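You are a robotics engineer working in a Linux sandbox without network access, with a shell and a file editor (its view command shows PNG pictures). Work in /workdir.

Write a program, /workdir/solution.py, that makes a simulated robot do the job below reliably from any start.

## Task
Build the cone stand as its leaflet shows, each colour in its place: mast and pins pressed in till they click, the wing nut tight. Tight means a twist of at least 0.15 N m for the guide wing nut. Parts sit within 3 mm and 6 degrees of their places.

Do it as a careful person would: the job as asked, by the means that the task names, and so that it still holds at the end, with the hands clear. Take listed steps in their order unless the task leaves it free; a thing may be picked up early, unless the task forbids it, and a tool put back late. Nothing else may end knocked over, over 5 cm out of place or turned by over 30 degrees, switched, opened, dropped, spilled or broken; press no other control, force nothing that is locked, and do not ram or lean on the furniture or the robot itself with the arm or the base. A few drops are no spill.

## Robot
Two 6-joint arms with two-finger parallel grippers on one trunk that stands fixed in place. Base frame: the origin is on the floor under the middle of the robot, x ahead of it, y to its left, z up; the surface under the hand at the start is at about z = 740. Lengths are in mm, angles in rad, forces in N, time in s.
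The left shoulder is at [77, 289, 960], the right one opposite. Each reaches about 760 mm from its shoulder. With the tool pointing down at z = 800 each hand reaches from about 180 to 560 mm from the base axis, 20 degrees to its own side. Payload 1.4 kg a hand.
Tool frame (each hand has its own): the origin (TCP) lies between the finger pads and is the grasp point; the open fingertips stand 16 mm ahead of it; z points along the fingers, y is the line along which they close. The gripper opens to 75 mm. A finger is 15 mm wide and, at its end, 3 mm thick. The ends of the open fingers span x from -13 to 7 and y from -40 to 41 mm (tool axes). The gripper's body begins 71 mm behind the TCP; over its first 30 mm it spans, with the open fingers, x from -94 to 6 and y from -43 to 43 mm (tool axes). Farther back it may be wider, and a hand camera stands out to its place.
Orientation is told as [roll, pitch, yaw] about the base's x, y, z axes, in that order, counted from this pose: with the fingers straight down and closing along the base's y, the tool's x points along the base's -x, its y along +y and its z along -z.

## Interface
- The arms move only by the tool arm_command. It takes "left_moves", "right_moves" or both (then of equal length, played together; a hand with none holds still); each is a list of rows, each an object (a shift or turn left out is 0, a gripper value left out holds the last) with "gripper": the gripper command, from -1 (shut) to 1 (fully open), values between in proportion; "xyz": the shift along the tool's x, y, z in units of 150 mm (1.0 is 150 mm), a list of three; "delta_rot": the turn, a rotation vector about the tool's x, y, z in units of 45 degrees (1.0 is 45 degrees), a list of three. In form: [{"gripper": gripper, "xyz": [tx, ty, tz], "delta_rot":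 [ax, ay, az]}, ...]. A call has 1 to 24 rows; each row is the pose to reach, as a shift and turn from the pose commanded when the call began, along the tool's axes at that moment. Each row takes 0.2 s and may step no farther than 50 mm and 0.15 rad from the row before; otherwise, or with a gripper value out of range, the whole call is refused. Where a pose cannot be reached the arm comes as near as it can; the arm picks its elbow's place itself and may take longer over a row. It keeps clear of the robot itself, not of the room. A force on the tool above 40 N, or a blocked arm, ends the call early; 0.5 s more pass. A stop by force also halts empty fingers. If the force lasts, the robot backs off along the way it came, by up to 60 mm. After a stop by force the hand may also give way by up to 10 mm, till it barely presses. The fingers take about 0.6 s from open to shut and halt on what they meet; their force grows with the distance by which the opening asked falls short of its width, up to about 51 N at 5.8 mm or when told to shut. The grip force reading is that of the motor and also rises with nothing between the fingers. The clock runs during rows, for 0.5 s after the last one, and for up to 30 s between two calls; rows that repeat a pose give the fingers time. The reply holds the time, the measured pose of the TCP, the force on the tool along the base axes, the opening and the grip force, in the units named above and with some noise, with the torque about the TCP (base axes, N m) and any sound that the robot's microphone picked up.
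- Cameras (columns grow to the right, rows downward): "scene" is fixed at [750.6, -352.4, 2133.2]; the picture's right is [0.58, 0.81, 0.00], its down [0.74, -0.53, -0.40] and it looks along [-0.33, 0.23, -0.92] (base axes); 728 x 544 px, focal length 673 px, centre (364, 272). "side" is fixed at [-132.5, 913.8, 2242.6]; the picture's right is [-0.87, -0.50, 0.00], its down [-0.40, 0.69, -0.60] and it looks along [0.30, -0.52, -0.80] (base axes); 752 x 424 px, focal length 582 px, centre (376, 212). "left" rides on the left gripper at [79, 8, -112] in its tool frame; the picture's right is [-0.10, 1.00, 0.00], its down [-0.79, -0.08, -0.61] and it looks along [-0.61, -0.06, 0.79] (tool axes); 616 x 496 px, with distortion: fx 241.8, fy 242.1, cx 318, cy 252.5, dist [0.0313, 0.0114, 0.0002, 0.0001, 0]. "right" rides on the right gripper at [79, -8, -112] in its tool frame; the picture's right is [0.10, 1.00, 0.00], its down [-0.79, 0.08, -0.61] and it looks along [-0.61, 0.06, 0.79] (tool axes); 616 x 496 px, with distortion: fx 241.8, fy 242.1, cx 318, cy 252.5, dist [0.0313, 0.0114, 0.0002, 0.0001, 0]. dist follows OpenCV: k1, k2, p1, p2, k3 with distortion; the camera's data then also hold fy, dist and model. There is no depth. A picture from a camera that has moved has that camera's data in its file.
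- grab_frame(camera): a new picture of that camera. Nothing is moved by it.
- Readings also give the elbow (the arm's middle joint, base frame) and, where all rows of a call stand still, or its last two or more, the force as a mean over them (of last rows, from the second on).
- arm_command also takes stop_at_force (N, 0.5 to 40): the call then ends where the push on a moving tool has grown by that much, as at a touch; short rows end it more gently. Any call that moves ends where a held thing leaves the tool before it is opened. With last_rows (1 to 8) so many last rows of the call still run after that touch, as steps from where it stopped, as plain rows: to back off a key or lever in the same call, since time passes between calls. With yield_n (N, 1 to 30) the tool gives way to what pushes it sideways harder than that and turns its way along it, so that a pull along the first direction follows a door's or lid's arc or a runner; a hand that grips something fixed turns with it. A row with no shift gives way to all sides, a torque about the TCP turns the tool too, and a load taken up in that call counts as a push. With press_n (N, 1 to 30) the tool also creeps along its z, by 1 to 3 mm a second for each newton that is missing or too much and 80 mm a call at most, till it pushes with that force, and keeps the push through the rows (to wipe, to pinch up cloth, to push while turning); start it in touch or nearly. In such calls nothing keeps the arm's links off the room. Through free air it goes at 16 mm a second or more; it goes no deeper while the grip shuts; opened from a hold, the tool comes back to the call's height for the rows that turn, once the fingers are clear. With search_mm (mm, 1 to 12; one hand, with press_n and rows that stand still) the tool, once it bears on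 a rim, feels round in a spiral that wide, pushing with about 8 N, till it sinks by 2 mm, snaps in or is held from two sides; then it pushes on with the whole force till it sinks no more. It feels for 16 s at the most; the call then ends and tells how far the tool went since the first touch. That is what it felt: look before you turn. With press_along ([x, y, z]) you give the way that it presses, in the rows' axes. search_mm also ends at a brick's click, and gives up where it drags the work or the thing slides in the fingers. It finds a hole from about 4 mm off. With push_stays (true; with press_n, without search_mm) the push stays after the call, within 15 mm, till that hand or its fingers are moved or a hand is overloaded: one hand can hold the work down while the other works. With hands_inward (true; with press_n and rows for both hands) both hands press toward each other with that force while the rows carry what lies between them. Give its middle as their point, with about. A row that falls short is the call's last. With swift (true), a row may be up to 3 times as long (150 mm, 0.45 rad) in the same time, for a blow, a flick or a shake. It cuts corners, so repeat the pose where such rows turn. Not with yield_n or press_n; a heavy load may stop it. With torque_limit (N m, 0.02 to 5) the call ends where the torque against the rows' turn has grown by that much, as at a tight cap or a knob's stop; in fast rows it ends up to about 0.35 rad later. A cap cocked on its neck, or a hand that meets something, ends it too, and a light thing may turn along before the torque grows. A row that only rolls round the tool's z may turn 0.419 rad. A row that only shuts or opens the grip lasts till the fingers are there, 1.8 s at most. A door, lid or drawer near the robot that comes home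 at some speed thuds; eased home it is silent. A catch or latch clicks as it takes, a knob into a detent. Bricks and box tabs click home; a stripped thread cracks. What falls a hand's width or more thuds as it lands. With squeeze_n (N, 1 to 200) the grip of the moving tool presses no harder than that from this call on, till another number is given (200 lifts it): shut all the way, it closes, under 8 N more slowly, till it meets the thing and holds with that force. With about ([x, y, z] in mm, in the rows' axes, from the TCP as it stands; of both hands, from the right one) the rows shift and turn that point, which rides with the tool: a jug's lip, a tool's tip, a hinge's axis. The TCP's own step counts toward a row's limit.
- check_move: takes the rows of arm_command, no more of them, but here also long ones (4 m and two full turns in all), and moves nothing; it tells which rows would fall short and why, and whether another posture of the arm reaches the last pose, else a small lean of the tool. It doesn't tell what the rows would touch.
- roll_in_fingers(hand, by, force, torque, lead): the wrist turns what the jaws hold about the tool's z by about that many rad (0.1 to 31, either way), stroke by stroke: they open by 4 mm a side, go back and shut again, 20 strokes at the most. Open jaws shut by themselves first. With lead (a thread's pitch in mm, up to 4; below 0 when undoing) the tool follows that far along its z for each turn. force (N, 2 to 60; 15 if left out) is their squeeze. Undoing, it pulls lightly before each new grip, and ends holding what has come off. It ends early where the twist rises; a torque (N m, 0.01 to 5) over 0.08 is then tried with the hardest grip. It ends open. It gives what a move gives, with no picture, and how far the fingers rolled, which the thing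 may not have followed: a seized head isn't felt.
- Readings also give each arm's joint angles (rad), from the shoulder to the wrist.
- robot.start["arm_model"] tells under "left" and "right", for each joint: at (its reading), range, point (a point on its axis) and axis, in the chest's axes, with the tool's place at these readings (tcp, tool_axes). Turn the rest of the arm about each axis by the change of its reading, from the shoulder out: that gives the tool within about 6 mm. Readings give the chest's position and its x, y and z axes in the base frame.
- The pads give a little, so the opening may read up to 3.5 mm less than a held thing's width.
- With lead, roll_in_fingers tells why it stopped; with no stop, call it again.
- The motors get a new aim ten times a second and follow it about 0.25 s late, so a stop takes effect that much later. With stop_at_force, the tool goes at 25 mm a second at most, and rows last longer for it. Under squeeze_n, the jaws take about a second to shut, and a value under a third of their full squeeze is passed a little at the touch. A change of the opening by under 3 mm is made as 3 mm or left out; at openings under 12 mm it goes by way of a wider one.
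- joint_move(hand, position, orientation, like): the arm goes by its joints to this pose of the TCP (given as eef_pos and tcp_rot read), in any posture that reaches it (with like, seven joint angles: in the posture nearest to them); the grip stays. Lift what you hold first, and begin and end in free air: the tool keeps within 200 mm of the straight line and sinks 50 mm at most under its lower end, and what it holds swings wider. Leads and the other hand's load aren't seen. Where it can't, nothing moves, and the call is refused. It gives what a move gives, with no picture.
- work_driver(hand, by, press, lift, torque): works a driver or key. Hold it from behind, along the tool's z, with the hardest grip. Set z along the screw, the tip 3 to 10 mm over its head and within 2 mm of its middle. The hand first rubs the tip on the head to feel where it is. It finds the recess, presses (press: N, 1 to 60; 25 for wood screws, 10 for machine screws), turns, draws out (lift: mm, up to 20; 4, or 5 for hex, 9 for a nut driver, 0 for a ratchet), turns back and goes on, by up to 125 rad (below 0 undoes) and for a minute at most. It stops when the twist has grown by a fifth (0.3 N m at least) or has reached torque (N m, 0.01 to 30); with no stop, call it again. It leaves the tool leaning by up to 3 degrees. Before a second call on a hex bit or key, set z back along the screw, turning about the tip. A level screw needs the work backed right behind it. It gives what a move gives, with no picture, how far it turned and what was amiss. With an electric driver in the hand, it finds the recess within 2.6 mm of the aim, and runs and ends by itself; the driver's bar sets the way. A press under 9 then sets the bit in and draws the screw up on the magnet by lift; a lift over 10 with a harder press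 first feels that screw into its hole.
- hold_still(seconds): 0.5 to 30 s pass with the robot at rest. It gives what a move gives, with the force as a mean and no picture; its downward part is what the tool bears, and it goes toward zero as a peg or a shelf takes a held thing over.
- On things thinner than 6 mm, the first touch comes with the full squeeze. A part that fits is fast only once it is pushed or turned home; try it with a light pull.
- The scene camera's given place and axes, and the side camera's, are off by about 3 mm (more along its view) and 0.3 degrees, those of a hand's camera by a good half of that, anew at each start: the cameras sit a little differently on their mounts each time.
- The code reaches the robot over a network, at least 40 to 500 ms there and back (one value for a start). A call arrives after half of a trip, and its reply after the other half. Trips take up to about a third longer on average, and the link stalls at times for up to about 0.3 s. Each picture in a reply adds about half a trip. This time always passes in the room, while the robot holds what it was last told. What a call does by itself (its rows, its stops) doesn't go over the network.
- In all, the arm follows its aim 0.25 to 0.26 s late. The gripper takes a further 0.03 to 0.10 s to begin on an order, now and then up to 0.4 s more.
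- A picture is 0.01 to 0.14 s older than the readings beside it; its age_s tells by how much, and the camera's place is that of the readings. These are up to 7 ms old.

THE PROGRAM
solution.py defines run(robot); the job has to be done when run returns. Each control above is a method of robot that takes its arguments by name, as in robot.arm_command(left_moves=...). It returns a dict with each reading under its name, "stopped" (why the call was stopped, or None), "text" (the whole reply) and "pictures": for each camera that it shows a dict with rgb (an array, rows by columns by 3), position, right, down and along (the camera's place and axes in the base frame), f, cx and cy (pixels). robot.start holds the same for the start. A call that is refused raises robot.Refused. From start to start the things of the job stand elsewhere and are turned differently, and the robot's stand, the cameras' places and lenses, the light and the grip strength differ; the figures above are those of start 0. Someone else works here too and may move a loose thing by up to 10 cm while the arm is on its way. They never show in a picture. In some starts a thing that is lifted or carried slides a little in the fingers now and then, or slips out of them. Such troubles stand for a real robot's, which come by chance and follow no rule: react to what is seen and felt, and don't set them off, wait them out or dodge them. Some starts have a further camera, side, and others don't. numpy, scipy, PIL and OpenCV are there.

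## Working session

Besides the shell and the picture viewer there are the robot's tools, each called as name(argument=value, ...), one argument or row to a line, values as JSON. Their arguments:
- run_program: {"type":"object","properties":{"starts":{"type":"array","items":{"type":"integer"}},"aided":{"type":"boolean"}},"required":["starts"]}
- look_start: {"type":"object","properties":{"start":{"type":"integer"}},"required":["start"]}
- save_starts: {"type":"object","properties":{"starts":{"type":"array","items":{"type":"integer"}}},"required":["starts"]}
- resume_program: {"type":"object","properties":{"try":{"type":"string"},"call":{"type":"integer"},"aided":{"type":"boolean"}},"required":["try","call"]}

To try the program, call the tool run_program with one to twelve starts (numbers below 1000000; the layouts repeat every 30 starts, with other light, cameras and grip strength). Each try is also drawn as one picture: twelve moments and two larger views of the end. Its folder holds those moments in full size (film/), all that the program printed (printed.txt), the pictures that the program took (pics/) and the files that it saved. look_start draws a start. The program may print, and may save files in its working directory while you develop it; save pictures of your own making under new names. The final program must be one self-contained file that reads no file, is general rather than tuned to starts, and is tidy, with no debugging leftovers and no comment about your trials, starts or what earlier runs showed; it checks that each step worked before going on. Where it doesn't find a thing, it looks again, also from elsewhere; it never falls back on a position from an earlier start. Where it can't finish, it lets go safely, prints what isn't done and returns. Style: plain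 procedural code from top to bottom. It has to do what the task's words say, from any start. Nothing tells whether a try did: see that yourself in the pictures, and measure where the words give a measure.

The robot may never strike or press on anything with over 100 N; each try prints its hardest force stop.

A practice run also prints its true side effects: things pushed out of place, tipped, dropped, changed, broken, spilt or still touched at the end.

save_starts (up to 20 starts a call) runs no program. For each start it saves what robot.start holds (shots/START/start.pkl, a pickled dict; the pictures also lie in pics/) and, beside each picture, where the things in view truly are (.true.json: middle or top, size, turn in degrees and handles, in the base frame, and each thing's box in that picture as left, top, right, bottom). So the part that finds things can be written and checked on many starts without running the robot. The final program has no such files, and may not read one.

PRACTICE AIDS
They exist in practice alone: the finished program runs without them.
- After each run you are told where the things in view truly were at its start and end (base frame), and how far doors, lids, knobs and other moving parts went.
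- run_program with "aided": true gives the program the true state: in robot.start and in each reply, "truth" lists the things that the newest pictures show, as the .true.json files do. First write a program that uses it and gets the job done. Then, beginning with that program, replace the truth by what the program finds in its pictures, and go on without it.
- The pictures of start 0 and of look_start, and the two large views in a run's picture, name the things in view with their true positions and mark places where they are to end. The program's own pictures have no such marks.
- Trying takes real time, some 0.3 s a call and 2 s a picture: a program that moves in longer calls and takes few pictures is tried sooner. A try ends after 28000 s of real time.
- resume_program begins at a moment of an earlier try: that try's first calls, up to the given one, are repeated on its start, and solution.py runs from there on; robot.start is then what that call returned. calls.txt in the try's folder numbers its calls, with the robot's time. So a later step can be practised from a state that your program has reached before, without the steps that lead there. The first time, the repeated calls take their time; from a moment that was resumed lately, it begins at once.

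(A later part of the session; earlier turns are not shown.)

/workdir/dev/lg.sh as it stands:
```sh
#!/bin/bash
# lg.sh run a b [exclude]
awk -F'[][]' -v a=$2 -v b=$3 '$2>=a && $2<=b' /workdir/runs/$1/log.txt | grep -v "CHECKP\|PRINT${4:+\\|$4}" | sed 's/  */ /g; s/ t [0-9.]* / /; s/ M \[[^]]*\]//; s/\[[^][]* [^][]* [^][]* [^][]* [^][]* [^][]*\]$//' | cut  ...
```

```bash
cd /workdir; cat src/f_grasp.py
```

```text
# ---------------------------------------------------------------- ways to hold the parts

def grips(points, pitches, ahead, width, spare, yaws=(0,), best=20, cost=0.0, axes=UPRIGHT):
    """Grips on points of the part that lie so far ahead of the TCP. Rows of (tool pose, ahead, width, opening, cost)."""
    return [(shift(*point) @ axes @ tool_pose((0, 0, 0), yaw * DEG, pitch * DEG) @ shift(-0.1 * ahead, 0, -ahead),
             ahead, width, width + 2 * spare, cost + abs(pitch - best) / 100 + 0.03 * i)
            for i, point in enumerate(points) for yaw in yaws for pitch in pitches]


def spins(count):
    return turn(Z, np.arange(count) * 2 * np.pi / count)


def handling(holds, alike, squeeze, lift, entry, leeway=2.0, picks=None, press=0.0, slack=0.8, short=0.0, enough=5.0, pinch=0.0):
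    """Alike are the turns that leave the part the same, picks those by which a grip may be turned to pick it up.
    Lift frees the part from its peg, entry is how far it slides into its place, and press the force that it may need there.
    The hand can bring it to so far short of its place; from enough over that it finds its way by itself.
    A soft part is held with the fingers open by pinch."""
    poses, aheads, widths, openings, costs = map(np.array, zip(*holds))
    return Record(poses=poses, aheads=aheads, widths=widths, openings=openings, costs=costs, alike=alike, squeeze=squeeze, lift=lift,
                  entry=entry, leeway=leeway, picks=alike if picks is None else picks, press=press, slack=slack, short=short, enough=enough, pinch=pinch)


def askew(how):
    """The same grips, tilted sideways about their points. They only do for moving a part to a better place."""
    points = shift(z=how.aheads)
    holds = [hold for roll in (-20, -10, 10, 20) for hold in zip(how.poses @ points @ turn(X, roll * DEG) @ inverse(points), how.aheads,
                                                                 how.widths + 1, how.openings + 3, how.costs + abs(roll) / 40)]
    return handling(holds, how.picks, how.squeeze, how.lift, how.entry)


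STEEP = range(-30, 66, 5)
ALL_ROUND = [*range(-120, -30, 10), *range(-30, 96, 5), 100, 110, 120]
FLIPPED = shift(z=14) @ UPSIDE_DOWN
SPOOL = handling(grips([(0, 0, 92)], ALL_ROUND, 2, 47, 12), spins(24), 20, 15, 70, slack=1.5, enough=21)
HANDLING = {
    'mast': handling(grips([(0, 0, z) for z in (85, 100, 115, 135, 150)], [-90, -70, *range(45, 96, 5)], 7, 10, 9, best=60), spins(4), 200, 45, 35,
                     picks=np.vstack([spins(4) @ turn(Z, roll * DEG) for roll in (0, -8, 8, -16, 16)]), press=30),
    'collar': handling(grips([(0, 0, 9)], range(0, 101, 5), 10, 26, 8, best=45), spins(4), 12, 15, 45,
                       picks=np.vstack([way @ spins(4) @ turn(Z, off * DEG) for way in (UPRIGHT, FLIPPED) for off in (0, -14, 14)])),
    'pin': handling(grips([(0, 0, 42), (0, 0, 60)], ALL_ROUND, 3, 5.8, 10), spins(24), 200, 25, 12, press=30),
    'dish': handling(grips([(0, 0, 12.5)], STEEP, 11, 17.4, 9), spins(24), 30, 15, 78, enough=23),
    'pad': handling(grips([(0, 0, 3)], STEEP, 8, 55, 6), spins(24), 30, 15, 68, leeway=1.2, slack=1.5, short=7, enough=2, pinch=50.5),
    'holder': handling(grips([(0, 0, 38)], ALL_ROUND, 5, 36.6, 10), spins(24), 25, 15, 62, enough=18),
    'gold': SPOOL, 'blue': SPOOL, 'white': SPOOL,
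    'guide': handling(grips([(0, 0, 8)], STEEP, 9, 20, 8, yaws=(0, 180))
                      + grips([(-32, 0, 5), (-48, 0, 5)], STEEP, 10, 12, 8, yaws=(0, 180), cost=0.6), spins(1), 200, 25, 22, enough=6.5),
    'washer': handling([grip for pitch in STEEP for grip in grips([(0, 0, 2 + abs(pitch) / 35)], [pitch], 10.2, 18, 7)],
                       spins(24), 7, 15, 9, leeway=1.0, enough=6.5),
    'nut': handling([grip for spare, cost in ((6, 0), (3.5, 0.5))
                     for grip in grips([(0, 0, 12)], range(-90, 161, 10), 9, 34.7, spare, (90,), 30, cost)]
                    + grips([(0, 0, 4.4)], range(-30, 61, 10), 14, 9.5, 6.5, (0, 180), 20, 3, LYING), spins(2), 30, 15, 8),
}
DISH_FLOOR = handling(grips([(-24, 0, 9)], range(30, 56, 5), 16, 0, 0, best=45), spins(24), 200, 0, 0)
CAUTIONS = 1, 0.5, 0, -0.5
REACH_IN = 40.0
LET_GO = 8.0


def make_seat(kind, parent, local):
    """A place for a part, with the turns that will do there and the moves for which the hand needs room."""
    how = HANDLING[kind]
    return Record(kind=kind, parent=parent, local=local, turn=UPRIGHT, turns=dict.fromkeys(SIDE, how.alike),
                  moves=shift(z=np.array([how.entry / 2, how.entry + 13])))


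def seat_pose(seat):
    return pose(seat.parent) @ seat.local


def floor_lift(thing, T, tools, openings):
    """How far the tool must be raised for the fingertips to stay on the floor on which the thing lies at T."""
    underside = apply(T, thing.model.skin)[:, Z].min()
    lying = underside < floor_under(apply(T, thing.model.middle[None]), *known('rack'))[0] + 3
    tips = apply(tools, np.array([(-3, 0, 16), (6, 0, 16)]))[..., Z].min(-1) - abs(tools[..., Z, Y]) * (openings / 2 + 3.4)
    return lying * np.clip(underside + 0.8 - tips, 0, 10)


def holds_at(arm, thing, T, turns, moves, poses, openings, caution, press=0.0):
    """For each of these grips, the cost of holding the thing at T, turned in the best of these ways, and of moving it on."""
    if not len(turns):
        return Record(costs=np.full(len(poses), np.inf), turns=poses)
    kept = thing.local, thing.parent
    thing.local, thing.parent = T, None
    openings = np.tile(openings, len(turns))
    tools = (T @ turns[:, None] @ poses).reshape(-1, 4, 4)
    tools = shift(z=floor_lift(thing, T, tools, openings)) @ tools
    way = np.stack([tools @ shift(z=-back) for back in np.linspace(0, REACH_IN * min(1 + caution, 1), 3)]
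                   + [shift(*T[:3, 3]) @ move @ shift(*-T[:3, 3]) @ tools for move in moves])
    room, slopes = reach_room(arm, way).min(0), abs(tools[:, Z, Y])
    gaps = np.where((room > 0.01 + 0.03 * caution) & (slopes < 0.55), 40.0, -10.0)
    for i, tried in enumerate(way):
        for opening in np.unique(openings):
            left = (gaps > 2 * caution - 2) & (openings == opening)
            if left.any():
                gaps[left] = np.minimum(gaps[left], hand_gaps(arm, tried[left], opening, (thing,) * (i > 2), False, 4 + 4 * caution))
    thing.local, thing.parent = kept
    joints = joints_at(arm, tools)
    bends = press / 1000 * np.linalg.norm(jacobian(arm.hand, joints)[:, Z] / STIFFNESS, axis=1)
    costs = (0.04 / (abs(room) + 0.03) + 1.5 / (np.maximum(gaps, 0) + 2) + 0.2 * abs(joints[:, 5]) + 2 * slopes
             + 6 * np.maximum(bends - 0.42, 0) - 0.3 * np.minimum(gaps, 0))
    costs = np.where(gaps > 2 * caution - 2, costs + world.variety * world.random.random(len(costs)), np.inf).reshape(len(turns), -1)
    return Record(costs=costs.min(0), turns=turns[costs.argmin(0)])


def lift_for(thing):
    return HANDLING[thing.kind].lift + thing.caught * HANDLING[thing.kind].entry


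def pick_holds(thing, T, caution, laying=False):
    how = HANDLING[thing.kind]
    turns = how.alike if laying else how.picks
    return {hand: holds_at(arm, thing, T, turns, [shift(z=lift_for(thing))], how.poses, how.openings, caution)
            for hand, arm in world.arms.items()}


def seat_holds(thing, seat, caution):
    how, caution = HANDLING[thing.kind], max(caution, 0)
    return {hand: holds_at(arm, thing, seat_pose(seat), seat.turns[hand], seat.moves, how.poses, how.widths + LET_GO, caution, how.press)
            for hand, arm in world.arms.items()}


def present_hold(arm, T, turns, moves, caution):
    """The cost of bringing the load to T as it truly sits in the fingers, and the turn that suits best, or None."""
    holds = holds_at(arm, arm.load, T, turns, moves, inverse(arm.load.local)[None], [arm.width + LET_GO], caution)
    return Record(cost=holds.costs[0], turn=holds.turns[0]) if np.isfinite(holds.costs[0]) else None


def best_hold(thing, here, there, how=None):
    """The cheapest hand and grip that will do at both places, or None."""
    how = how or HANDLING[thing.kind]
    choices = [(here[hand].costs + there[hand].costs + how.costs, hand) for hand in SIDE]
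    costs, hand = min(choices, key=lambda choice: choice[0].min())
    i = costs.argmin()
    if np.isfinite(costs[i]):
        return Record(cost=costs[i], thing=thing, arm=world.arms[hand], how=how, grip=i, pick=here[hand].turns[i])
    return None


def hold_in_place(thing, how):
    """The best hold on a thing that is not to be lifted."""
    for caution in CAUTIONS:
        holds = {hand: holds_at(arm, thing, pose(thing), how.picks, [shift(z=5)], how.poses, how.openings, caution)
                 for hand, arm in world.arms.items()}
        hold = best_hold(thing, holds, holds, how)
        if hold:
            return hold
    raise Trouble(f'no hand gets to the {thing.kind}')


def free_spots(thing):
    """Spots where the thing could be put down, those with the most room for a hand first. The mast can lie on the bare base."""
    reach = min(thing.model.radius, 45)
    x, y = np.meshgrid(np.arange(230, 620, 15), np.arange(-480, 481, 15))
    spots = np.c_[x.ravel(), y.ravel(), np.full(x.size, TABLE + 6)]
    around = spots + (1.5 * reach + 10) * round_about(8)[:, None]
    floors = floor_under(around)
    spots[:, Z] = floors[0] + 6
    spots = spots[on_table(around).all(0) & (np.ptp(floors, axis=0) == 0) & (floors[0] < TABLE + 10)]
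    others = [other for other in known() if other.kind != 'table' and other is not thing]
    skins = np.vstack([apply(pose(other), other.model.skin) for other in others])
    low, high = (cKDTree(skins[skins[:, Z] > TABLE + z]).query(spots + (0, 0, 1.5 * z))[0] for z in (10, 60))
    handy = 2 * np.minimum(low - reach, 45) + 0.5 * np.minimum(high, 200) - 0.2 * abs(np.hypot(spots[:, X] - 60, abs(spots[:, Y]) - 300) - 320)
    chosen = list(apply(pose(world.base), np.array([(-10, 0, 26)]))) if thing.kind == 'mast' else []
    for spot in spots[np.argsort(-handy)]:
        if len(chosen) < 12 and all(np.linalg.norm(spot - other) > 70 for other in chosen):
            chosen.append(spot)
    return chosen


def resting_poses(thing, spot):
    """The ways to lay the thing on that spot. Each comes with the poses in which it may come to rest."""
    shape = thing.model
    for rests in shape.layings:
        for yaw in np.arange(0, 360 // (shape.repeats or 360) if rests[0] is UPRIGHT else 360, 30) * DEG:
            poses = [laid_down(thing, shift(*spot) @ turn(Z, yaw) @ rest @ shift(*-shape.middle)) for rest in rests]
            skin = apply(poses[0], shape.skin)
            if ball_gaps(None, skin[None] + (0, 0, 14), 0.0, (thing,), other=False)[0] > 11 and on_table(skin).all():
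                yield poses


def plan_stop(thing, first_leg, seat, caution):
    """A place on the table from which the thing can be taken to its seat, in one leg or else in two.
    first_leg tells the hold by which it gets to a place. Returns that hold and the place, or None."""
    there = seat_holds(thing, seat, caution)
    if not any(np.isfinite(holds.costs).any() for holds in there.values()):
        return None
    stops, plans, how = [], [], HANDLING[thing.kind]
    for count, spot in enumerate(free_spots(thing)):
        for poses in resting_poses(thing, spot):
            holds = [pick_holds(thing, T, caution) for T in poses]
            lays = holds[0] if how.picks is how.alike else pick_holds(thing, poses[0], caution, laying=True)
            first, lasts = first_leg(poses[0], lays), [best_hold(thing, here, there) for here in holds]
            last = sum(last.cost if last else 20 for last in lasts) / len(lasts)
            stops.append(Record(pose=poses[0], holds=holds[0], lays=lays, first=first, last=last))
            if first and lasts[0]:
                plans.append((first.cost + last, first, poses[0]))
        if plans and count >= 2 and min(plan[0] for plan in plans) < 10:
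            break
    if not plans:
        plans = [(stop.first.cost + onward.last, stop.first, stop.pose) for stop in stops if stop.first
                 for onward in stops if onward.last < 20 and best_hold(thing, stop.holds, onward.lays)]
    return min(plans, key=lambda plan: plan[0])[1:] if plans else None


def plan_pick(things, seat):
    """The hold that takes one of the things to the seat or, if none does that, to a place from which one does.
    Less room is put up with only where there is no other way. With no way at all, None."""
    for caution in CAUTIONS:
        there = seat_holds(things[0], seat, caution)
        heres = [pick_holds(thing, pose(thing), caution) for thing in things]
        direct = [hold for hold in (best_hold(thing, here, there) for thing, here in zip(things, heres)) if hold]
        if direct:
            return min(direct, key=lambda hold: hold.cost)
        cheapest = [min(holds.costs.min() for holds in here.values()) for here in heres]
        thing, here = things[np.argmin(cheapest)], heres[np.argmin(cheapest)]
        if caution < 1 and np.isfinite(min(cheapest)):
            plan = plan_stop(thing, lambda T, holds: best_hold(thing, here, holds), seat, caution)
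            if plan:
                return plan[0]
    return None
```

```bash
cd /workdir; cat src/g_job.py
```

```text
# ---------------------------------------------------------------- picking up

def set_grip(arm, opening, rows=1, **options):
    return command(arm, np.tile(arm.q + arm.lead, (rows, 1)), opening, **options)


def grasp_pose(hold):
    """The tool's pose for this hold, and whether the fingertips are on the floor in it."""
    how, T = hold.how, pose(hold.thing)
    tool = T @ hold.pick @ how.poses[hold.grip]
    lift = floor_lift(hold.thing, T, tool, how.openings[hold.grip])
    return shift(z=lift) @ tool, lift > 1


def find_load(arm, picture):
    """Follows a load that has slid far between the fingers, or has swung about the line between their tips."""
    thing, pivot = arm.load, shift(*arm.grip_point)
    x, z = np.mgrid[-24:25:2, -24:25:2].reshape(2, -1)
    angles = np.arange(-90, 91, 3) * DEG
    tried = np.vstack([shift(x, 0, z), pivot @ turn(Y, angles) @ inverse(pivot)]) @ thing.local
    handicaps = np.r_[np.minimum(np.hypot(x, z) / 50, 0.08), 0.14 + 0 * angles]
    skins = apply(tried, thing.model.skin)
    held = ((abs(skins[..., X] + 3) < 12) & (abs(skins[..., Z]) < 16) & (abs(skins[..., Y]) > 0.4 * arm.width - 2)).any(1)
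    mark_taken(picture, ())
    scores = match([picture], thing.model, pose(arm.tool) @ tried, 1.5) - handicaps - ~held
    log('  load %.2f' % scores.max(), show(tried[scores.argmax()] @ inverse(thing.local)))
    if handicaps[scores.argmax()] and scores.max() > 0.25:
        thing.local = tried[scores.argmax()]
        loosen(thing, doubt((2, 0, 2), (0, 3, 0)), inverse(thing.local) @ pivot)


def check_load(arm, picture=None):
    """Looks where the thing sits in the fingers, in which it may have slid, and at what lies round it."""
    thing, gripped = arm.load, inverse(arm.nominal)
    picture = picture or photograph(arm.hand)[0]
    loosen(thing, doubt((0.25, 0.1, 0.25), (0.1, 0.3, 0.2)), gripped)
    quality, amount = fit([picture], [thing], trial=True).get(thing, (1, 0))
    if quality < 0.6:
        kept = thing.local
        find_load(arm, picture)
        rocking = min(1, 20 / thing.model.radius)
        home_in(thing, [picture], doubt((3, 0.3, 3), (rocking, 5, 2 * rocking)), gripped)
        if np.prod(fit([picture], [thing], trial=True).get(thing, (0, 0))) < quality * amount:
            thing.local = kept
    review([picture])
    log('in hand', show(thing.local @ gripped), sig(thing, arm.tool))


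def shows_nearby(thing, picture):
    """Whether a thing whose edges are not quite where they should be is there after all."""
    home_in(thing, [picture], doubt((2, 2, 0.5), (1, 1, 200 / thing.model.radius)), level_axes(thing))
    quality, amount = fit([picture], [thing]).get(thing, (0, 0))
    return amount > 8 and quality + 0.25 * max(colour_match(picture, thing.model, pose(thing)[None])[0], 0) > 0.5


def give_up_on(arm, thing, why):
    """Takes the hand away while the thing's place is still roughly known."""
    try:
        fold(arm)
    finally:
        lose(thing, why)


def stand_off(arm, tool):
    """Where the hand comes from and goes to: straight back or, if it has no room for that, more upward or outward."""
    back, outward = -tool[:3, Z], unit((tool[:3, 3] - SHOULDER[arm.hand]) * (1, 1, 0))
    ways = np.vstack([np.linspace(back, (0, 0, 1), 4), back + 0.3 * outward, back + (0.3, 0, 0)])
    ends = shift(*(REACH_IN * unit(ways)).T) @ tool
    room = np.minimum(reach_room(arm, ends), -0.01)
    ends = ends[room == room.max()]
    return ends[np.argmax(np.minimum(hand_gaps(arm, ends, arm.opening, other=False, berth=4), -2))]


def close_on(hold):
    """Reaches for the thing, keeping an eye on it, and shuts the fingers on it."""
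    thing, arm, how = hold.thing, hold.arm, hold.how
    world.work = thing
    make_way(arm)
    arm.opening = opening = how.openings[hold.grip]
    planned, on_floor = grasp_pose(hold)
    travel(arm, joints_at(arm, stand_off(arm, planned)), opening)
    for back in (14, 2):
        picture, = photograph(arm.hand)
        seen = review([picture])
        log('moved', show(inverse(planned) @ grasp_pose(hold)[0]), sig(thing, arm.tool))
        if thing not in seen and not thing.built and not shows_nearby(thing, picture):
            give_up_on(arm, thing, 'is not where it was')
        if np.linalg.norm(pose_step(inverse(planned) @ grasp_pose(hold)[0]) / doubt(8, 10)) > 1:
            raise Trouble(f'the {thing.kind} has moved')
        glide(arm, grasp_pose(hold)[0] @ shift(z=-back))
    settle(arm, grasp_pose(hold)[0], np.zeros(3), np.array([1.8, 1.8, how.leeway]), int(8 / how.leeway))
    if np.linalg.norm((pose(arm.tool) - grasp_pose(hold)[0])[:3, 3]) > 6:
        draw_back(arm, opening)
        raise Trouble(f'the hand does not get to the {thing.kind}')
    if on_floor:
        glide(arm, shift(z=-2) @ grasp_pose(hold)[0], 3, touching=True)
    arm.width, arm.nominal = how.widths[hold.grip], inverse(how.poses[hold.grip])
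    arm.grip_point = np.array([0, 0, how.aheads[hold.grip]])
    log('off', show(inverse(grasp_pose(hold)[0]) @ pose(arm.tool)))
    if how.pinch:
        set_grip(arm, arm.width + 2)
    set_grip(arm, how.pinch, squeeze_n=how.squeeze)


def draw_back(arm, opening):
    set_grip(arm, opening)
    glide(arm, stand_off(arm, pose(arm.tool)), 7)


def grasp(hold):
    thing, arm, how = hold.thing, hold.arm, hold.how
    close_on(hold)
    if not -4 < arm.opening - (how.pinch or arm.width) < 2.5:
        draw_back(arm, how.openings[hold.grip])
        give_up_on(arm, thing, 'was missed by the fingers')
    arm.load, thing.model = thing, MODELS.get('held ' + thing.kind, thing.model)
    attach(thing, arm.tool, hold.pick)
    loosen(thing, doubt((0.4, 3, 0.4), (5, 0.5, 3)), inverse(arm.nominal))
    return arm


def pick_up(hold):
    """Lifts the thing clear, and farther if it has slid down in the fingers on the way."""
    thing, arm = hold.thing, grasp(hold)
    wanted = middle_of(thing)[Z] + lift_for(thing)
    glide(arm, shift(z=lift_for(thing)) @ pose(arm.tool), 5)
    thing.perch, thing.caught = None, False
    assume(thing, arm.tool, arm.nominal, doubt((50, 0.3, 50), (0.7, 90, 1)), inverse(arm.nominal))
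    check_load(arm)
    if middle_of(thing)[Z] < wanted - 8:
        glide(arm, shift(z=wanted - middle_of(thing)[Z]) @ pose(arm.tool), 5)
        check_load(arm)


def let_go(arm):
    """Eases off, opens the fingers and draws them back."""
    push(arm, 0)
    thing, arm.load = arm.load, None
    attach(thing, None)
    thing.model = MODELS[thing.kind]
    draw_back(arm, arm.width + LET_GO)
    return thing


def lay_down(arm, T):
    travel(arm, joints_at(arm, shift(z=20) @ T @ inverse(arm.load.local)))
    check_load(arm)
    for height in (6, -1):
        glide(arm, shift(z=height) @ T @ inverse(arm.load.local), 4, touching=height < 0)
    return let_go(arm)


def hold_for_laying(arm, T, caution=0.5):
    return present_hold(arm, T, HANDLING[arm.load.kind].alike, [shift(z=25)], min(caution, 0.5))


def put_away(arm):
    """Lays the load on the first free spot that the hand can bring it to."""
    for spot in free_spots(arm.load):
        for T, *_ in resting_poses(arm.load, spot):
            hold = hold_for_laying(arm, T)
            if hold:
                return lay_down(arm, T @ hold.turn)
    raise Trouble(f'there is no place to lay the {arm.load.kind} down')


def judge_anew(arm):
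    """Forgets how the load seemed to sit in the fingers, and looks at it again with the cameras of both hands."""
    log('ANEW', show(arm.load.local @ inverse(arm.nominal)))
    put(arm.load, arm.nominal, doubt(1, 1), arm.tool)
    fold(arm)
    watch(arm)


def draw_closer(dish):
    """Drags a dish toward the robot, with the shut fingers pressed lightly on its floor."""
    hold, steps = hold_in_place(dish, DISH_FLOOR), 40 * round_about(16)
    gaps = ball_gaps(None, apply(pose(dish), dish.model.skin) + steps[:, None], 0.0, (dish, *known('table')), other=False)
    step = steps[np.argmax(4 * np.minimum(gaps, 10) + steps @ unit(SHOULDER[hold.arm.hand] - middle_of(dish)))]
    log('DRAG', step, gaps, show(grasp_pose(hold)[0]))
    close_on(hold)
    push(hold.arm, 4, 3)
    glide(hold.arm, shift(*step) @ pose(hold.arm.tool), 4, touching=True, force=4)
    push(hold.arm, 0)
    dish.local, dish.misses = shift(*step) @ dish.local, 2
    glide(hold.arm, shift(z=25) @ pose(hold.arm.tool))


def fetch(seat):
    """Picks a part up, and returns whether the grip is a proper one. If there is no way to the part,
    the things there are looked for anew. Failing that, it is dragged closer or taken askew."""
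    for count in range(3):
        parts = take_stock(seat.kind)
        hold, middle = plan_pick(parts, seat), middle_of(parts[0])
        log('PLAN', seat.kind, hold and (hold.arm.hand, int(hold.grip), '%.1f' % hold.cost, show(grasp_pose(hold)[0])))
        if hold:
            pick_up(hold)
            return True
        if count == 0:
            for other in known(*LOOSE, seat.kind):
                if not (other.built or other.caught) and np.linalg.norm(middle_of(other) - middle) < 100:
                    hunt(other, everywhere=False)
        elif seat.kind == 'dish' and not parts[0].caught:
            draw_closer(parts[0])
        elif seat.kind in ('collar', 'holder', 'washer', 'nut'):
            pick_up(hold_in_place(parts[0], askew(HANDLING[seat.kind])))
            return False
    raise Trouble(f'no way to take the {seat.kind} to its place')


def take(seat):
    """Gets a part into a hand that can bring it to the seat, by way of the table if need be.
    Returns the arm, and notes in the seat by which turn it suits the grip."""
    for count in range(4):
        proper = any(arm.load for arm in world.arms.values()) or fetch(seat)
        arm = next(arm for arm in world.arms.values() if arm.load)
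        onward = proper and present_hold(arm, seat_pose(seat), seat.turns[arm.hand], seat.moves, 0)
        if onward:
            seat.turn = onward.turn
            return arm
        plans = (plan_stop(arm.load, lambda T, _: hold_for_laying(arm, T, caution), seat, caution) for caution in CAUTIONS)
        hold, T = next(filter(None, plans), (None, None))
        if proper and not hold and count % 2 == 0:
            judge_anew(arm)
            continue
        log('STOP', hold and show(T))
        thing = lay_down(arm, T @ hold.turn) if hold else put_away(arm)
        thing.last_seen = middle_of(thing)
        if thing.kind not in ('mast', 'guide') or not look_closely(thing)[1]:
            examine(thing, thing.last_seen, 30)
    raise Trouble(f'no good grip on the {seat.kind}')


# ---------------------------------------------------------------- putting in place

def tool_over(arm, seat, height, aside=(0, 0)):
    """The tool's pose that holds its load so high over the seat."""
    return seat_pose(seat) @ shift(*aside, height) @ seat.turn @ inverse(arm.load.local)


def tip_of(thing):
    return np.array([[0, 0, thing.model.skin[:, Z].min()]])


def offset_from(seat, thing):
    """Where the thing's lower end is, counted from where it belongs."""
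    return (apply(inverse(seat_pose(seat)) @ pose(thing), tip_of(thing)) - tip_of(thing))[0]


def aim(arm, seat, height, aside=(0, 0), slack=0.8):
    settle(arm, tool_over(arm, seat, height, aside), apply(arm.load.local, tip_of(arm.load))[0], np.array([slack, slack, 2.5]))


# A soft arm slides forward as it meets something, so the tries close round a seat begin behind it.
ASIDE = np.vstack([[0, 0, 0], 1.4 * round_about(6)[[3, 4, 2, 5, 1, 0]],
                   2.8 * round_about(10)[[5, 7, 3, 6, 4, 8, 2, 9, 1, 0]]])[:, :2] - (0.6, 0)


def hover(arm, seat):
    """Brings the load over its seat, and down to just above where it enters."""
    height = HANDLING[seat.kind].entry
    make_way(arm)
    travel(arm, joints_at(arm, tool_over(arm, seat, height + 16)))
    for above, slack in ((8, 3.0), (4, HANDLING[seat.kind].slack)):
        check_load(arm)
        log('rel', offset_from(seat, arm.load), sig(arm.load, seat.parent))
        if np.linalg.norm(offset_from(seat, arm.load)[:2]) > 25:
            raise Trouble('the stand has moved')
        aim(arm, seat, height + above, ASIDE[0], slack)
    checkpoint('above ' + arm.load.kind)


def seen_from(arm, point):
    return unit(pose(world.cameras[arm.hand])[:3, 3] - point)


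def watch(arm):
    """Looks at the load with the hand's own camera, and then at its lower end from the side with that of the other hand."""
    check_load(arm)
    point = apply(pose(arm.load), tip_of(arm.load))[0]
    picture = look_at(world.arms[OTHER[arm.hand]], point, 150, [seen_from(arm, point)], steep=0.4)
    if picture:
        check_load(arm, picture)


def sink(arm, seat, aside, force, bottom=-1.0):
    """Slides the load down as far as a push of this force takes it. Returns its height over the seat."""
    height, drift = offset_from(seat, arm.load)[Z], aside
    entry = HANDLING[seat.kind].entry
    drop = max(height - entry, 1.5) + 2.5
    while height > bottom:
        drop = min(height - bottom + 3, drop)
        glide(arm, tool_over(arm, seat, height - drop, aside + np.clip((drift - aside) / 2, -1, 1)), 4, touching=True)
        free = height - offset_from(seat, arm.load)[Z] > 0.6 * drop
        if not free:
            push(arm, force, 1)
        if not free and force > 5:
            push(arm, 0)
        before, (*drift, height) = height, offset_from(seat, arm.load)
        drop = 5 if height > entry - 4 else 15 if free and height > 25 else 10
        log('   sink', np.r_[drift, height])
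        if before - height < 2:
            break
    return height


def lower(arm, seat, enough, force=3.0, bottom=-1.0):
    """Lowers the load to its seat. Where it catches, it is lifted a little and tried again close by,
    allowing for how far it has landed from the aim so far."""
    droop, miss = arm.droop, np.zeros(2)
    height = sink(arm, seat, ASIDE[0], force, bottom)
    for count, aside in enumerate(ASIDE):
        set_droop(arm, droop)
        if height < enough:
            make_way(arm)
            return
        glide(arm, shift(z=5) @ pose(arm.tool), 4, touching=True)
        if count in (0, 3, 7, 12):
            loosen(seat.parent, doubt(0, (0.7, 0.7, 0)) * (seat.parent is not world.base))
            watch(arm)
            log('rel', offset_from(seat, arm.load), sig(arm.load, seat.parent))
        aim(arm, seat, offset_from(seat, arm.load)[Z], aside - miss, 0.6)
        height = sink(arm, seat, aside - miss, force, bottom)
        miss = np.clip(0.9 * miss + 0.3 * (offset_from(seat, arm.load)[:2] - aside), -3, 3)
    draw_out(arm, seat)
    raise Trouble(f'the {seat.kind} does not go into its place')


def draw_out(arm, seat):
    glide(arm, shift(z=HANDLING[seat.kind].entry + 12 - offset_from(seat, arm.load)[Z]) @ pose(arm.tool), 5)


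def find_caught(thing, seat, pictures):
    """Looks for a part that has caught somewhere over its seat, so that it can be taken off again."""
    heights = np.repeat(np.arange(2, HANDLING[seat.kind].entry + 8, 2.0), 150)
    steps = world.random.normal(size=(len(heights), 6)) * doubt((2, 2, 1), (10, 10, 0))
    tried = shift(z=heights) @ seat.local @ step_pose(steps)
    for picture in pictures:
        mark_taken(picture, ())
    put(thing, tried[match(pictures, thing.model, pose(seat.parent) @ tried, 2).argmax()], doubt(1, 3), seat.parent)
    score = home_in(thing, pictures, doubt(1.5, (5, 5, 1)))
    quality, amount = fit(pictures[-1:], [thing]).get(thing, (0, 0))
    log('CAUGHT?', '%.2f/%.0f' % (quality, amount), show(inverse(seat_pose(seat)) @ pose(thing)))
    attach(thing, None)
    thing.caught = score > 0.25 and quality > 0.53 and amount > 20
    return thing.caught


def confirm(arm, thing, seat, clicked=False):
    """Checks that the thing has come to rest in its seat: by its edges in one picture, or else by its colour in several.
    From then on it is a landmark."""
    sigmas = doubt((0.4, 0.4, 0.5), 1) if clicked else doubt((2, 2, 4), 0.7) if seat.kind in CONE_COLOURS else doubt((0.6, 0.6, 4), 1.5)
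    pictures, colours, clear_view = [], [], False
    for steep in (None, 0.8, 0.5):
        put(thing, seat.local, sigmas, seat.parent)
        picture = look_from_near(middle_of(thing), 170, steep=steep) if steep else photograph(arm.hand)[0]
        if not picture:
            continue
        mark_taken(picture, ())
        pictures.append(picture)
        colours.append(colour_match(picture, thing.model, pose(thing)[None])[0])
        home_in(thing, [picture], sigmas)
        quality, amount = fit([picture]).get(thing, (0, 0))
        log('CONFIRM', thing.kind, '%.2f/%.0f %.2f' % (quality, amount, colours[-1]), show(inverse(seat_pose(seat)) @ pose(thing)), sig(thing, seat.parent))
        if quality > 0.53 and amount > 20 and np.linalg.norm(offset_from(seat, thing)) < 5 and (clicked or colours[-1] > -0.8):
            break
        clear_view |= amount > 60
    else:
        if (clear_view or np.mean(colours) < -0.1) and not clicked:
            if find_caught(thing, seat, pictures):
                raise Trouble(f'the {seat.kind} has caught on its way down')
            lose(thing, 'has not come to rest in its place')
        put(thing, seat.local, sigmas, seat.parent)
    thing.built, thing.perch = True, None
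    return thing


def after_slip(seat):
    """Looks after a part that has left the fingers over its seat. Returns the part if it has slid into place."""
    (arm, thing), world.slip = world.slip, None
    if np.linalg.norm((thing.last_seen - seat_pose(seat)[:3, 3])[:2]) > 20:
        return None
    draw_back(arm, arm.width + LET_GO)
    if thing.kind in ('mast', 'pin', 'nut'):
        thing.perch = Record(parent=seat.parent, local=shift(z=5) @ seat.local @ seat.turn)
        return None
    return confirm(arm, thing, seat)


# ---------------------------------------------------------------- the steps

def press_home(arm, seat, clicks):
    """Presses ever harder till one more click is heard."""
    for force in (13, 17, 21, 25, 29, 33):
        if world.clicks > clicks or push(arm, force)['stopped']:
            break
        if world.clicks == clicks and offset_from(seat, arm.load)[Z] < -13:
            push(arm, 0)
            draw_out(arm, seat)
            check_load(arm)
            raise Trouble(f'the {seat.kind} has given way in the fingers')


def press_in(seat):
    """Mast and pins. One that does not click is left standing in its socket, and pressed again with a fresh grip."""
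    arm = take(seat)
    hover(arm, seat)
    if seat.kind == 'mast':
        watch(arm)
        aim(arm, seat, HANDLING['mast'].entry + 4, ASIDE[0])
    clicks = world.clicks
    lower(arm, seat, 0.72 * HANDLING[seat.kind].entry, 8, 5)
    for count in range(3):
        press_home(arm, seat, clicks)
        thing = let_go(arm)
        if world.clicks > clicks:
            return confirm(arm, thing, seat, clicked=True)
        checkpoint('no click')
        thing.perch = Record(parent=seat.parent, local=shift(z=5) @ seat.local)
        put_on_perch(thing)
        hold = count < 2 and plan_pick([thing], seat)
        if not hold:
            break
        arm = grasp(hold)
        world.variety += 0.4
    raise Trouble(f'the {seat.kind} does not click')


def slip_on(seat):
    """Parts that only have to be slid down to their seat."""
    how = HANDLING[seat.kind]
    low = make_seat(seat.kind, seat.parent, shift(z=how.short) @ seat.local)
    arm = take(low)
    hover(arm, low)
    if how.short:
        glide(arm, tool_over(arm, low, 11), 8)
        check_load(arm)
        aim(arm, low, 8, ASIDE[0])
    lower(arm, low, how.enough)
    return confirm(arm, let_go(arm), seat)


def set_cone(seat):
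    """A cone has play on its holder, so it is watched from two sides, and set down anew till it stands in the middle."""
    arm = take(seat)
    hover(arm, seat)
    lower(arm, seat, SPOOL.enough, bottom=13)
    loosen(arm.load, doubt((1, 0, 0.5), (0, 1.5, 0)), inverse(arm.nominal))
    watch(arm)
    make_way(arm)
    for slack in (1.3, 1.5, 1.8, 2.1):
        aim(arm, seat, 4.5)
        lower(arm, seat, SPOOL.enough, bottom=1.5)
        if np.linalg.norm(offset_from(seat, arm.load)[:2]) < slack:
            break
    thing = confirm(arm, let_go(arm), seat)
    assume(thing, seat.parent, seat.local, doubt((50, 50, 0.5), (0.3, 0.3, 90)))
    picture = look_from_near(middle_of(thing), 200, [seen_from(arm, middle_of(thing))], steep=0.6)
    if picture:
        fit([picture])
    log('CENTRED', offset_from(seat, thing))
    if np.linalg.norm(offset_from(seat, thing)[:2]) > 2.4 + 0.2 * world.variety ** 3:
        attach(thing, None)
        thing.built, thing.caught = False, True
        raise Trouble(f'the {seat.kind} cone stands off the middle')
    return thing


def slide_collar(seat):
    """The hand can only follow the collar down the mast if it leans well back. So it lets the collar turn in a light grip."""
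    collar = next(thing for thing in world.things if thing.kind == 'collar')
    leaning = np.array([hold[0] for hold in grips([(0, 0, 9)], range(56, 80, 2), 10, 26, 0)])
    top = make_seat('collar', seat.parent, shift(z=COLLAR_SLIDE) @ seat.local)

    def way_down(arm, T, spin, stop):
        """The leaning grip with the most room from the top of the mast to so high over the seat, or None."""
        costs = holds_at(arm, collar, T @ shift(z=stop), spin[None], shift(z=np.linspace(20, COLLAR_SLIDE - stop, 5)),
                         leaning, np.full(len(leaning), 26 + LET_GO), 0.5).costs
        return leaning[costs.argmin()] if np.isfinite(costs.min()) else None

    for stop in (0, 15, 30, 60):
        top.turns = {hand: np.array([spin for spin in spins(4) if way_down(arm, seat_pose(seat), spin, stop) is not None])
                     for hand, arm in world.arms.items()}
        if any(np.isfinite(holds.costs).any() for holds in seat_holds(collar, top, 0.5).values()):
            break
    arm = take(top)
    hover(arm, top)
    lower(arm, top, 8, 5)
    low = make_seat('collar', seat.parent, shift(z=stop) @ seat.local)
    low.turn = top.turn
    grip = way_down(arm, seat_pose(seat), low.turn, stop)
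    if grip is None:
        draw_out(arm, top)
        raise Trouble('no room to lead the collar down')
    log('stop', stop, 'grip', show(grip), 'had', show(inverse(collar.local)))
    set_grip(arm, 0, squeeze_n=4)
    pivot = shift(*arm.grip_point)
    lean = pose_step(collar.local @ grip)[4]
    glide(arm, pose(arm.tool) @ pivot @ turn(Y, lean) @ inverse(pivot), 5, touching=True)
    collar.local, arm.nominal = pivot @ turn(Y, -lean) @ inverse(pivot) @ collar.local, inverse(grip)
    loosen(collar, doubt((1.5, 0, 1.5), (0, 3, 0)), grip)
    check_load(arm)
    log('rel', offset_from(low, collar))
    checkpoint('pivoted')
    lower(arm, low, 25)
    return confirm(arm, let_go(arm), seat)


COLLAR_SLIDE = 156.0
```

```bash
cat /tmp/bash_jobs.1000/8c758dd66d46/stdout | tail -52 | cut -c5-120; cat /tmp/bash_jobs.1000/8c758dd66d46/stderr
```

```text
start1 | m 1.00 ( -52   -4) g 1.10 (  32   -0) | g 1.09 (  32   -0) m 0.99 ( -52   -5)
start1 | m 0.99 ( -52   -1) g 1.10 (  32   -0) | g 1.10 (  32    0) m 0.95 ( -52  -18)
start2 | m 0.91 ( -54   21) g 1.12 (  31    0) | g 1.12 (  31    0) m 0.94 ( -54    0)
start2 | m 0.94 ( -54   15) g 1.10 (  31    0) | g 1.12 (  31    0) m 0.95 ( -54    8)
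start3 | m 1.03 ( -54   -0) g 1.12 (  31    1) | g 1.14 (  31    1) m 1.03 ( -54   -0)
start3 | m 1.03 ( -54   -0) g 1.13 (  31    1) | g 1.13 (  31    1) m 1.04 ( -54   -0)
start3 | m 1.04 ( -54   -0) g 1.14 (  31    1) | g 1.14 (  31    1) m 1.03 ( -54   -0)
start6 | m 1.05 ( -52    1) g 1.16 (  32    0) | g 1.15 (  32    0) m 1.04 ( -52    0)
start6 | m 1.05 ( -52    1) g 1.15 (  32    0) | g 1.14 (  32    0) m 1.05 ( -52    0)
start7 | m 1.14 ( -54   -1) g 1.10 (  31    0) | g 1.03 (  31    0) m 1.14 ( -54   -1)
start9 | m 1.04 ( -54    0) g 1.14 (  35   17) | g 1.13 (  35   17) m 1.04 ( -54    0)
start9 | m 1.03 ( -54    0) g 1.13 (  36   17) | g 1.14 (  36   17) m 1.04 ( -54    1)
start9 | m 1.04 ( -54    0) g 1.16 (  36   17) | g 1.13 (  35   17) m 1.04 ( -54    0)
start10 | m 0.88 ( -55    4) g 1.00 (  30   -1) | g 1.00 (  29   -0) m 0.95 ( -55    0)
start11 | m 0.94 ( -51   22) g 1.04 (  34   -0) | g 1.03 (  34   -0) m 0.92 ( -51    1)
start17 | m 1.19 ( -52    0) g 1.18 (  32   -0) | g 1.20 (  32   -0) m 1.19 ( -52    0)
start18 | m 0.79 (  -9    5) g 0.56 (  34   -0) | g 1.04 (  33   -1) mast none
start20 | m 1.06 ( -55    0) g 1.14 (  30    0) | g 1.14 (  30    0) m 0.97 ( -54    2)
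start22 | m 1.02 ( -52    9) g 1.03 (  32    0) | g 1.04 (  32    0) m 1.08 ( -52    1)
start22 | m 1.02 ( -52    9) g 1.05 (  32   -0) | g 1.03 (  32   -0) m 1.01 ( -52    9)
start23 | m 1.16 ( -52   -0) g 1.02 (  33   -1) | g 1.03 (  33   -1) m 1.16 ( -52   -0)
start25 | m 1.08 ( -54   -1) g 0.96 (  28   15) | g 0.98 (  29   16) m 1.08 ( -54   -1)
start25 | m 1.08 ( -54   -1) g 0.96 (  28   15) | g 0.98 (  28   16) m 1.08 ( -54   -1)
start26 | m 1.00 ( -51   -1) g 1.03 (  33    0) | g 1.05 (  33    0) m 0.99 ( -51   -1)
start28 | m 0.89 ( -51   22) g 1.11 (  34    0) | g 1.11 (  34    0) m 1.00 ( -51    0)
start31 | m 1.08 ( -52    2) g 1.11 (  32   -1) | g 1.10 (  32   -0) m 1.09 ( -52    2)
start94 | m 1.03 ( -52    2) g 1.07 (  33    1) | g 1.07 (  33    1) m 1.02 ( -52    2)
start99 | m 1.02 ( -54   -0) g 1.22 (  36   16) | g 1.22 (  36   16) m 1.01 ( -54   -0)
start101 | m 0.96 ( -50   -0) g 1.02 (  35   -0) | g 1.03 (  35   -0) m 0.97 ( -50   -0)
start102 | m 1.13 ( -52   -0) g 1.08 (  19  -32) | g 1.09 (  19  -32) m 1.14 ( -52   -0)
start103 | m 1.24 ( -52   -0) g 1.18 (  31   -0) | g 1.18 (  33    0) m 1.24 ( -52   -0)
start105 | m 0.92 ( -55    0) g 1.00 (  31   -1) | g 0.99 (  31   -1) m 0.93 ( -55    0)
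start106 | m 0.82 ( -53   41) g 1.11 (  31    0) | g 1.09 (  31    0) m 0.95 ( -53    0)
start109 | m 1.07 ( -53   -0) g 1.14 (  31    0) | g 1.15 (  31    0) m 1.07 ( -53   -0)
start111 | m 0.93 ( -54   -9) g 1.14 (  31   -0) | g 1.14 (  31   -0) m 1.06 ( -54    0)
start114 | m 0.93 ( -51    0) g 0.75 (  44    3) | g 0.78 (  42    2) m 0.89 ( -51    1)
start117 | m 1.03 ( -53   12) g 1.09 (  36  -48) | g 1.02 (  36  -48) m 1.03 ( -53    3)
start117 | m 1.05 ( -52    3) g 1.08 (  36  -48) | g 1.09 (  36  -49) m 1.05 ( -52    9)
start119 | m 0.93 ( -54   -0) g 1.01 (  31   -0) | g 1.01 (  31   -0) m 0.94 ( -54   20)
start119 | m 0.93 ( -54   -0) g 1.01 (  31   -0) | g 1.05 (  31   -0) m 0.91 ( -54   17)
start121 | m 1.07 ( -52    2) g 1.16 (  32   -0) | g 1.17 (  32   -0) m 1.06 ( -52    2)
start123 | m 0.99 ( -54    0) g 1.05 (  30   -0) | g 1.09 (  30   -0) m 0.99 ( -54    0)
start124 | m 1.17 ( -52    0) g 1.15 (  33    0) | g 1.11 (  33    0) m 1.00 ( -52    1)
start126 | m 0.86 ( -51  -14) g 1.05 (  33   -0) | g 1.05 (  33   -0) m 1.04 ( -51    0)
start128 | m 1.01 ( -51    1) g 1.13 (  33    0) | g 1.09 (  33    0) m 0.98 ( -51   12)
start130 | m 1.18 ( -52    0) g 1.23 (  33    0) | g 1.22 (  33    0) m 1.18 ( -52   -0)
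start131 | m 0.90 ( -52   -1) g 1.08 (  31    0) | g 1.09 (  31    0) m 1.02 ( -52   -0)
start134 | m 1.18 ( -52    0) g 0.86 (  31  -89) | g 0.87 (  31  -90) m 1.14 ( -52   11)
start142 | m 1.04 ( -52    0) g 0.97 (  31   -3) | g 0.92 (  32    0) m 1.03 ( -52    0)
start145 | m 0.85 (  69    9) g 0.54 ( -12   12) | g 0.81 (  26   14) m 0.90 ( -51   34)
start147 | m 0.94 ( -55   -0) g 1.07 (  35  -46) | g 1.08 (  35  -46) m 0.79 ( -55    7)
start149 | m 0.92 ( -51   17) g 1.04 (  34   -0) | g 1.06 (  34    0) m 1.04 ( -51   -0)

real	12m58.092s
user	25m27.546s
sys	0m5.519s
```

```bash
cd /workdir; grep -n "STEP washer\|TROUBLE" runs/047_start130/log.txt | cut -c1-120 | head; n=$(grep "STEP washer" runs/047_start130/log.txt | sed 's/\[\([0-9]*\)\].*/\1/'); W=150 dev/lg.sh 047_start130 $n $((n+50)) | head -90
```

```text
1125:[603] TROUBLE the blue cone stands off the middle 
1316:[704] TROUBLE the guide has left the fingers 
1382:[739] STEP washer
1445:[772] TROUBLE the washer has not come to rest in its place 
1553:[876] TROUBLE no washer is to be seen 
1648:[968] TROUBLE no washer is to be seen 
1744:[1061] TROUBLE no washer is to be seen 
1840:[1154] TROUBLE no washer is to be seen 
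1936:[1247] TROUBLE no washer is to be seen 
2032:[1340] TROUBLE no washer is to be seen 
[739] home guide 0.76 gain 0.45 
[739] fit right guid:0.76/360
[739] CONFIRM guide 0.76/360 0.40 [0.1 0.5 0.6] [-0. -4.7 -1. ] 
[739] STEP washer
[740] fit scene guid:0.88/61
[740] PLAN washer ('right', 14, '1.2', '[ 331.3 -381.7 768.4] [179.4 40.2 134.7]')
[741] r 12 [403.3, -315.8, 983.7] F [4.8, 1.4, 2.7] w 31.8 0.1
[742] r 12 [309.7, -361.4, 806.4] F [0.5, 0.1, 3.0] w 31.8 0.1
[743] fit right wash:0.77/34
[743] moved [-0. 0.1 0. ] [0.1 0. 0.1] 
[744] r 4 [319.7, -373.6, 782.9] F [-2.9, 0.5, 1.2] w 31.8 0.0
[745] fit right wash:0.79/34
[745] moved [-0.1 0.1 0. ] [0.1 0. 0. ] 
[746] r 3 [327.7, -380.8, 774.9] F [-2.4, 2.3, 2.2] w 31.8 0.0
[746] off [-0.83 0.84 0.34]
[746] off [ 0.7 0. -1. ] [-0.3 0.1 -0.2]
[747] r 1 {'squeeze_n': 7} [329.2, -380.5, 775.8] F [-1.5, 1.8, 1.4] w 17.5 9.0
[748] r 5 [328.3, -379.8, 789.4] F [0.6, -0.2, -3.1] w 17.1 8.5
[749] fit right wash:0.82/32
[749] in hand [ 0.6 -0. 0.9] [ 0. 0.3 -0. ] 
[750] r 14 [475.6, -202.5, 1057.6] F [-1.9, -2.7, -4.1] w 17.1 8.4
[751] r 13 [568.0, -117.2, 1027.8] F [0.1, 0.3, -1.1] w 17.1 8.6
[752] fit right wash:0.90/32
[752] in hand [ 0.6 -0.1 0.9] [ 0.1 0.3 -0.1] 
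[752] rel [ 0.93 -1.41 27.96] 
[752] off [ 1.5 -1.45 10.96]
[753] r 4 [567.5, -114.0, 1018.4] F [4.9, 1.1, 1.6] w 17.1 8.5
[753] off [0.71 1.35 1.36]
[754] fit right mast:0.54/46 wash:0.90/32
[754] in hand [ 0.5 -0.1 0.9] [ 0.1 0.3 -0.1] 
[754] rel [-0.01 1.01 18.45] 
[754] off [0.61 0.99 5.45]
[755] r 3 [568.4, -115.7, 1016.7] F [4.6, 2.3, 1.4] w 17.1 8.6
[755] off [1.02 1.32 2.85]
[756] r 2 [568.3, -117.0, 1017.8] F [5.2, 2.5, 3.0] w 17.1 8.6
[756] off [ 1.15 -0.38 3.94]
[757] r 2 [568.3, -116.3, 1016.6] F [-0.6, -0.4, -0.3] w 17.1 8.6
[757] off [1.15 0.3 2.72]
[758] r 2 [566.0, -116.9, 1010.6] F [-6.4, -2.6, -3.1] w 17.1 9.0
[759] r 3 [569.7, -115.4, 1009.6] F [5.4, 2.9, 2.1] w 17.1 9.1
[760] r 4 [569.0, -115.2, 1007.6] F [-2.4, 0.1, 0.4] w 17.1 8.5
[760] sink [1.38 0.72 6.63]
[761] r 3 [571.4, -113.6, 1005.7] F [2.9, 0.6, 1.8] w 16.1 6.5
[762] r 4 [571.6, -113.5, 1004.5] F [1.3, 0.9, 3.4] w 16.4 7.4
[762] sink [4.15 2.4 3.62]
[763] r 4 [573.4, -111.5, 1003.7] F [4.8, 1.4, 4.6] w 16.4 6.7
[764] r 3 [573.0, -111.8, 1003.2] F [0.2, -1.0, 2.7] w 16.4 6.4
[764] sink [6.14 2.95 2.13]
[765] r 4 [574.2, -112.4, 1004.5] F [-1.3, -0.6, 0.9] w 16.4 6.1
[766] r 1 [574.5, -111.9, 1004.9] F [1.3, 0.3, 0.4] w 26.2 0.1 heard: thud
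[767] r 7 [549.7, -111.0, 1036.4] F [8.0, 3.5, 3.5] w 26.2 0.0
[768] home washer -0.22 gain 0.16 
[768] fit right guid:0.51/359
[768] CONFIRM washer 0.00/0 -0.97 [-0.2 -0.8 -3.1] [ 1.7 -1.1 0.4] 
[769] r 4 [579.1, -110.5, 1067.6] F [-7.0, -1.0, -4.5] w 26.2 0.0
[770] home washer -0.30 gain 0.08 
[770] fit right wash:0.48/44
[770] CONFIRM washer 0.48/44 -0.97 [-0. 0.1 1.1] [-0.1 0.8 -0. ] 
[771] r 2 [580.0, -108.2, 1069.2] F [-5.6, -1.9, -3.3] w 26.2 0.1
[772] home washer -0.27 gain 0.18 
[772] fit right 
[772] CONFIRM washer 0.00/0 -0.96 [ 0. -0.3 -3.5] [ 1.9 -1.5 0.8] 
[772] home washer -0.23 gain 0.04 
[772] fit right wash:0.58/49
[772] CAUGHT? 0.58/49 [-2.1 -2.7 0.1] [ 1.2 -12. -0.3]
[772] TROUBLE the washer has not come to rest in its place 
[773] fit scene 
[773] HUNT washer
[774] r 15 [397.4, -525.5, 1153.3] F [4.9, -1.2, 3.8] w 26.2 0.1
[775] r 14 [105.1, -569.8, 1150.1] F [2.9, -1.0, 1.9] w 26.2 0.1
[776] fit scene 
[777] r 14 [453.5, -547.9, 1039.3] F [-4.7, 2.9, -3.0] w 26.2 0.1
[778] r 14 [613.4, -200.8, 851.4] F [-6.0, -0.1, 0.6] w 26.2 0.0
[779] fit right 
[780] r 12 [600.5, -246.3, 813.5] F [-4.3, -1.0, 0.4] w 26.2 0.1
[781] fit right guid:0.54/30 blue:0.54/65 coll:0.45/6
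[782] r 15 [527.1, -306.5, 812.0] F [8.6, -3.0, -1.0] w 26.2 0.0
[783] r 15 [507.4, -358.7, 804.1] F [3.1, -0.2, -1.0] w 26.2 0.1
[784] fit right 
[785] r 15 [528.9, -293.5, 837.2] F [-10.4, 1.1, 0.3] w 26.2 0.1
[786] r 15 [602.0, -234.0, 872.0] F [-7.8, 1.2, -1.1] w 26.2 0.0
[787] fit right guid:0.39/93
[787] HUNT washer
[788] r 15 [399.2, -564.5, 1071.6] F [3.2, -3.2, 2.5] w 26.2 0.2
[789] r 14 [106.1, -570.8, 1151.2] F [3.3, -1.4, 3.9] w 26.2 0.0
```

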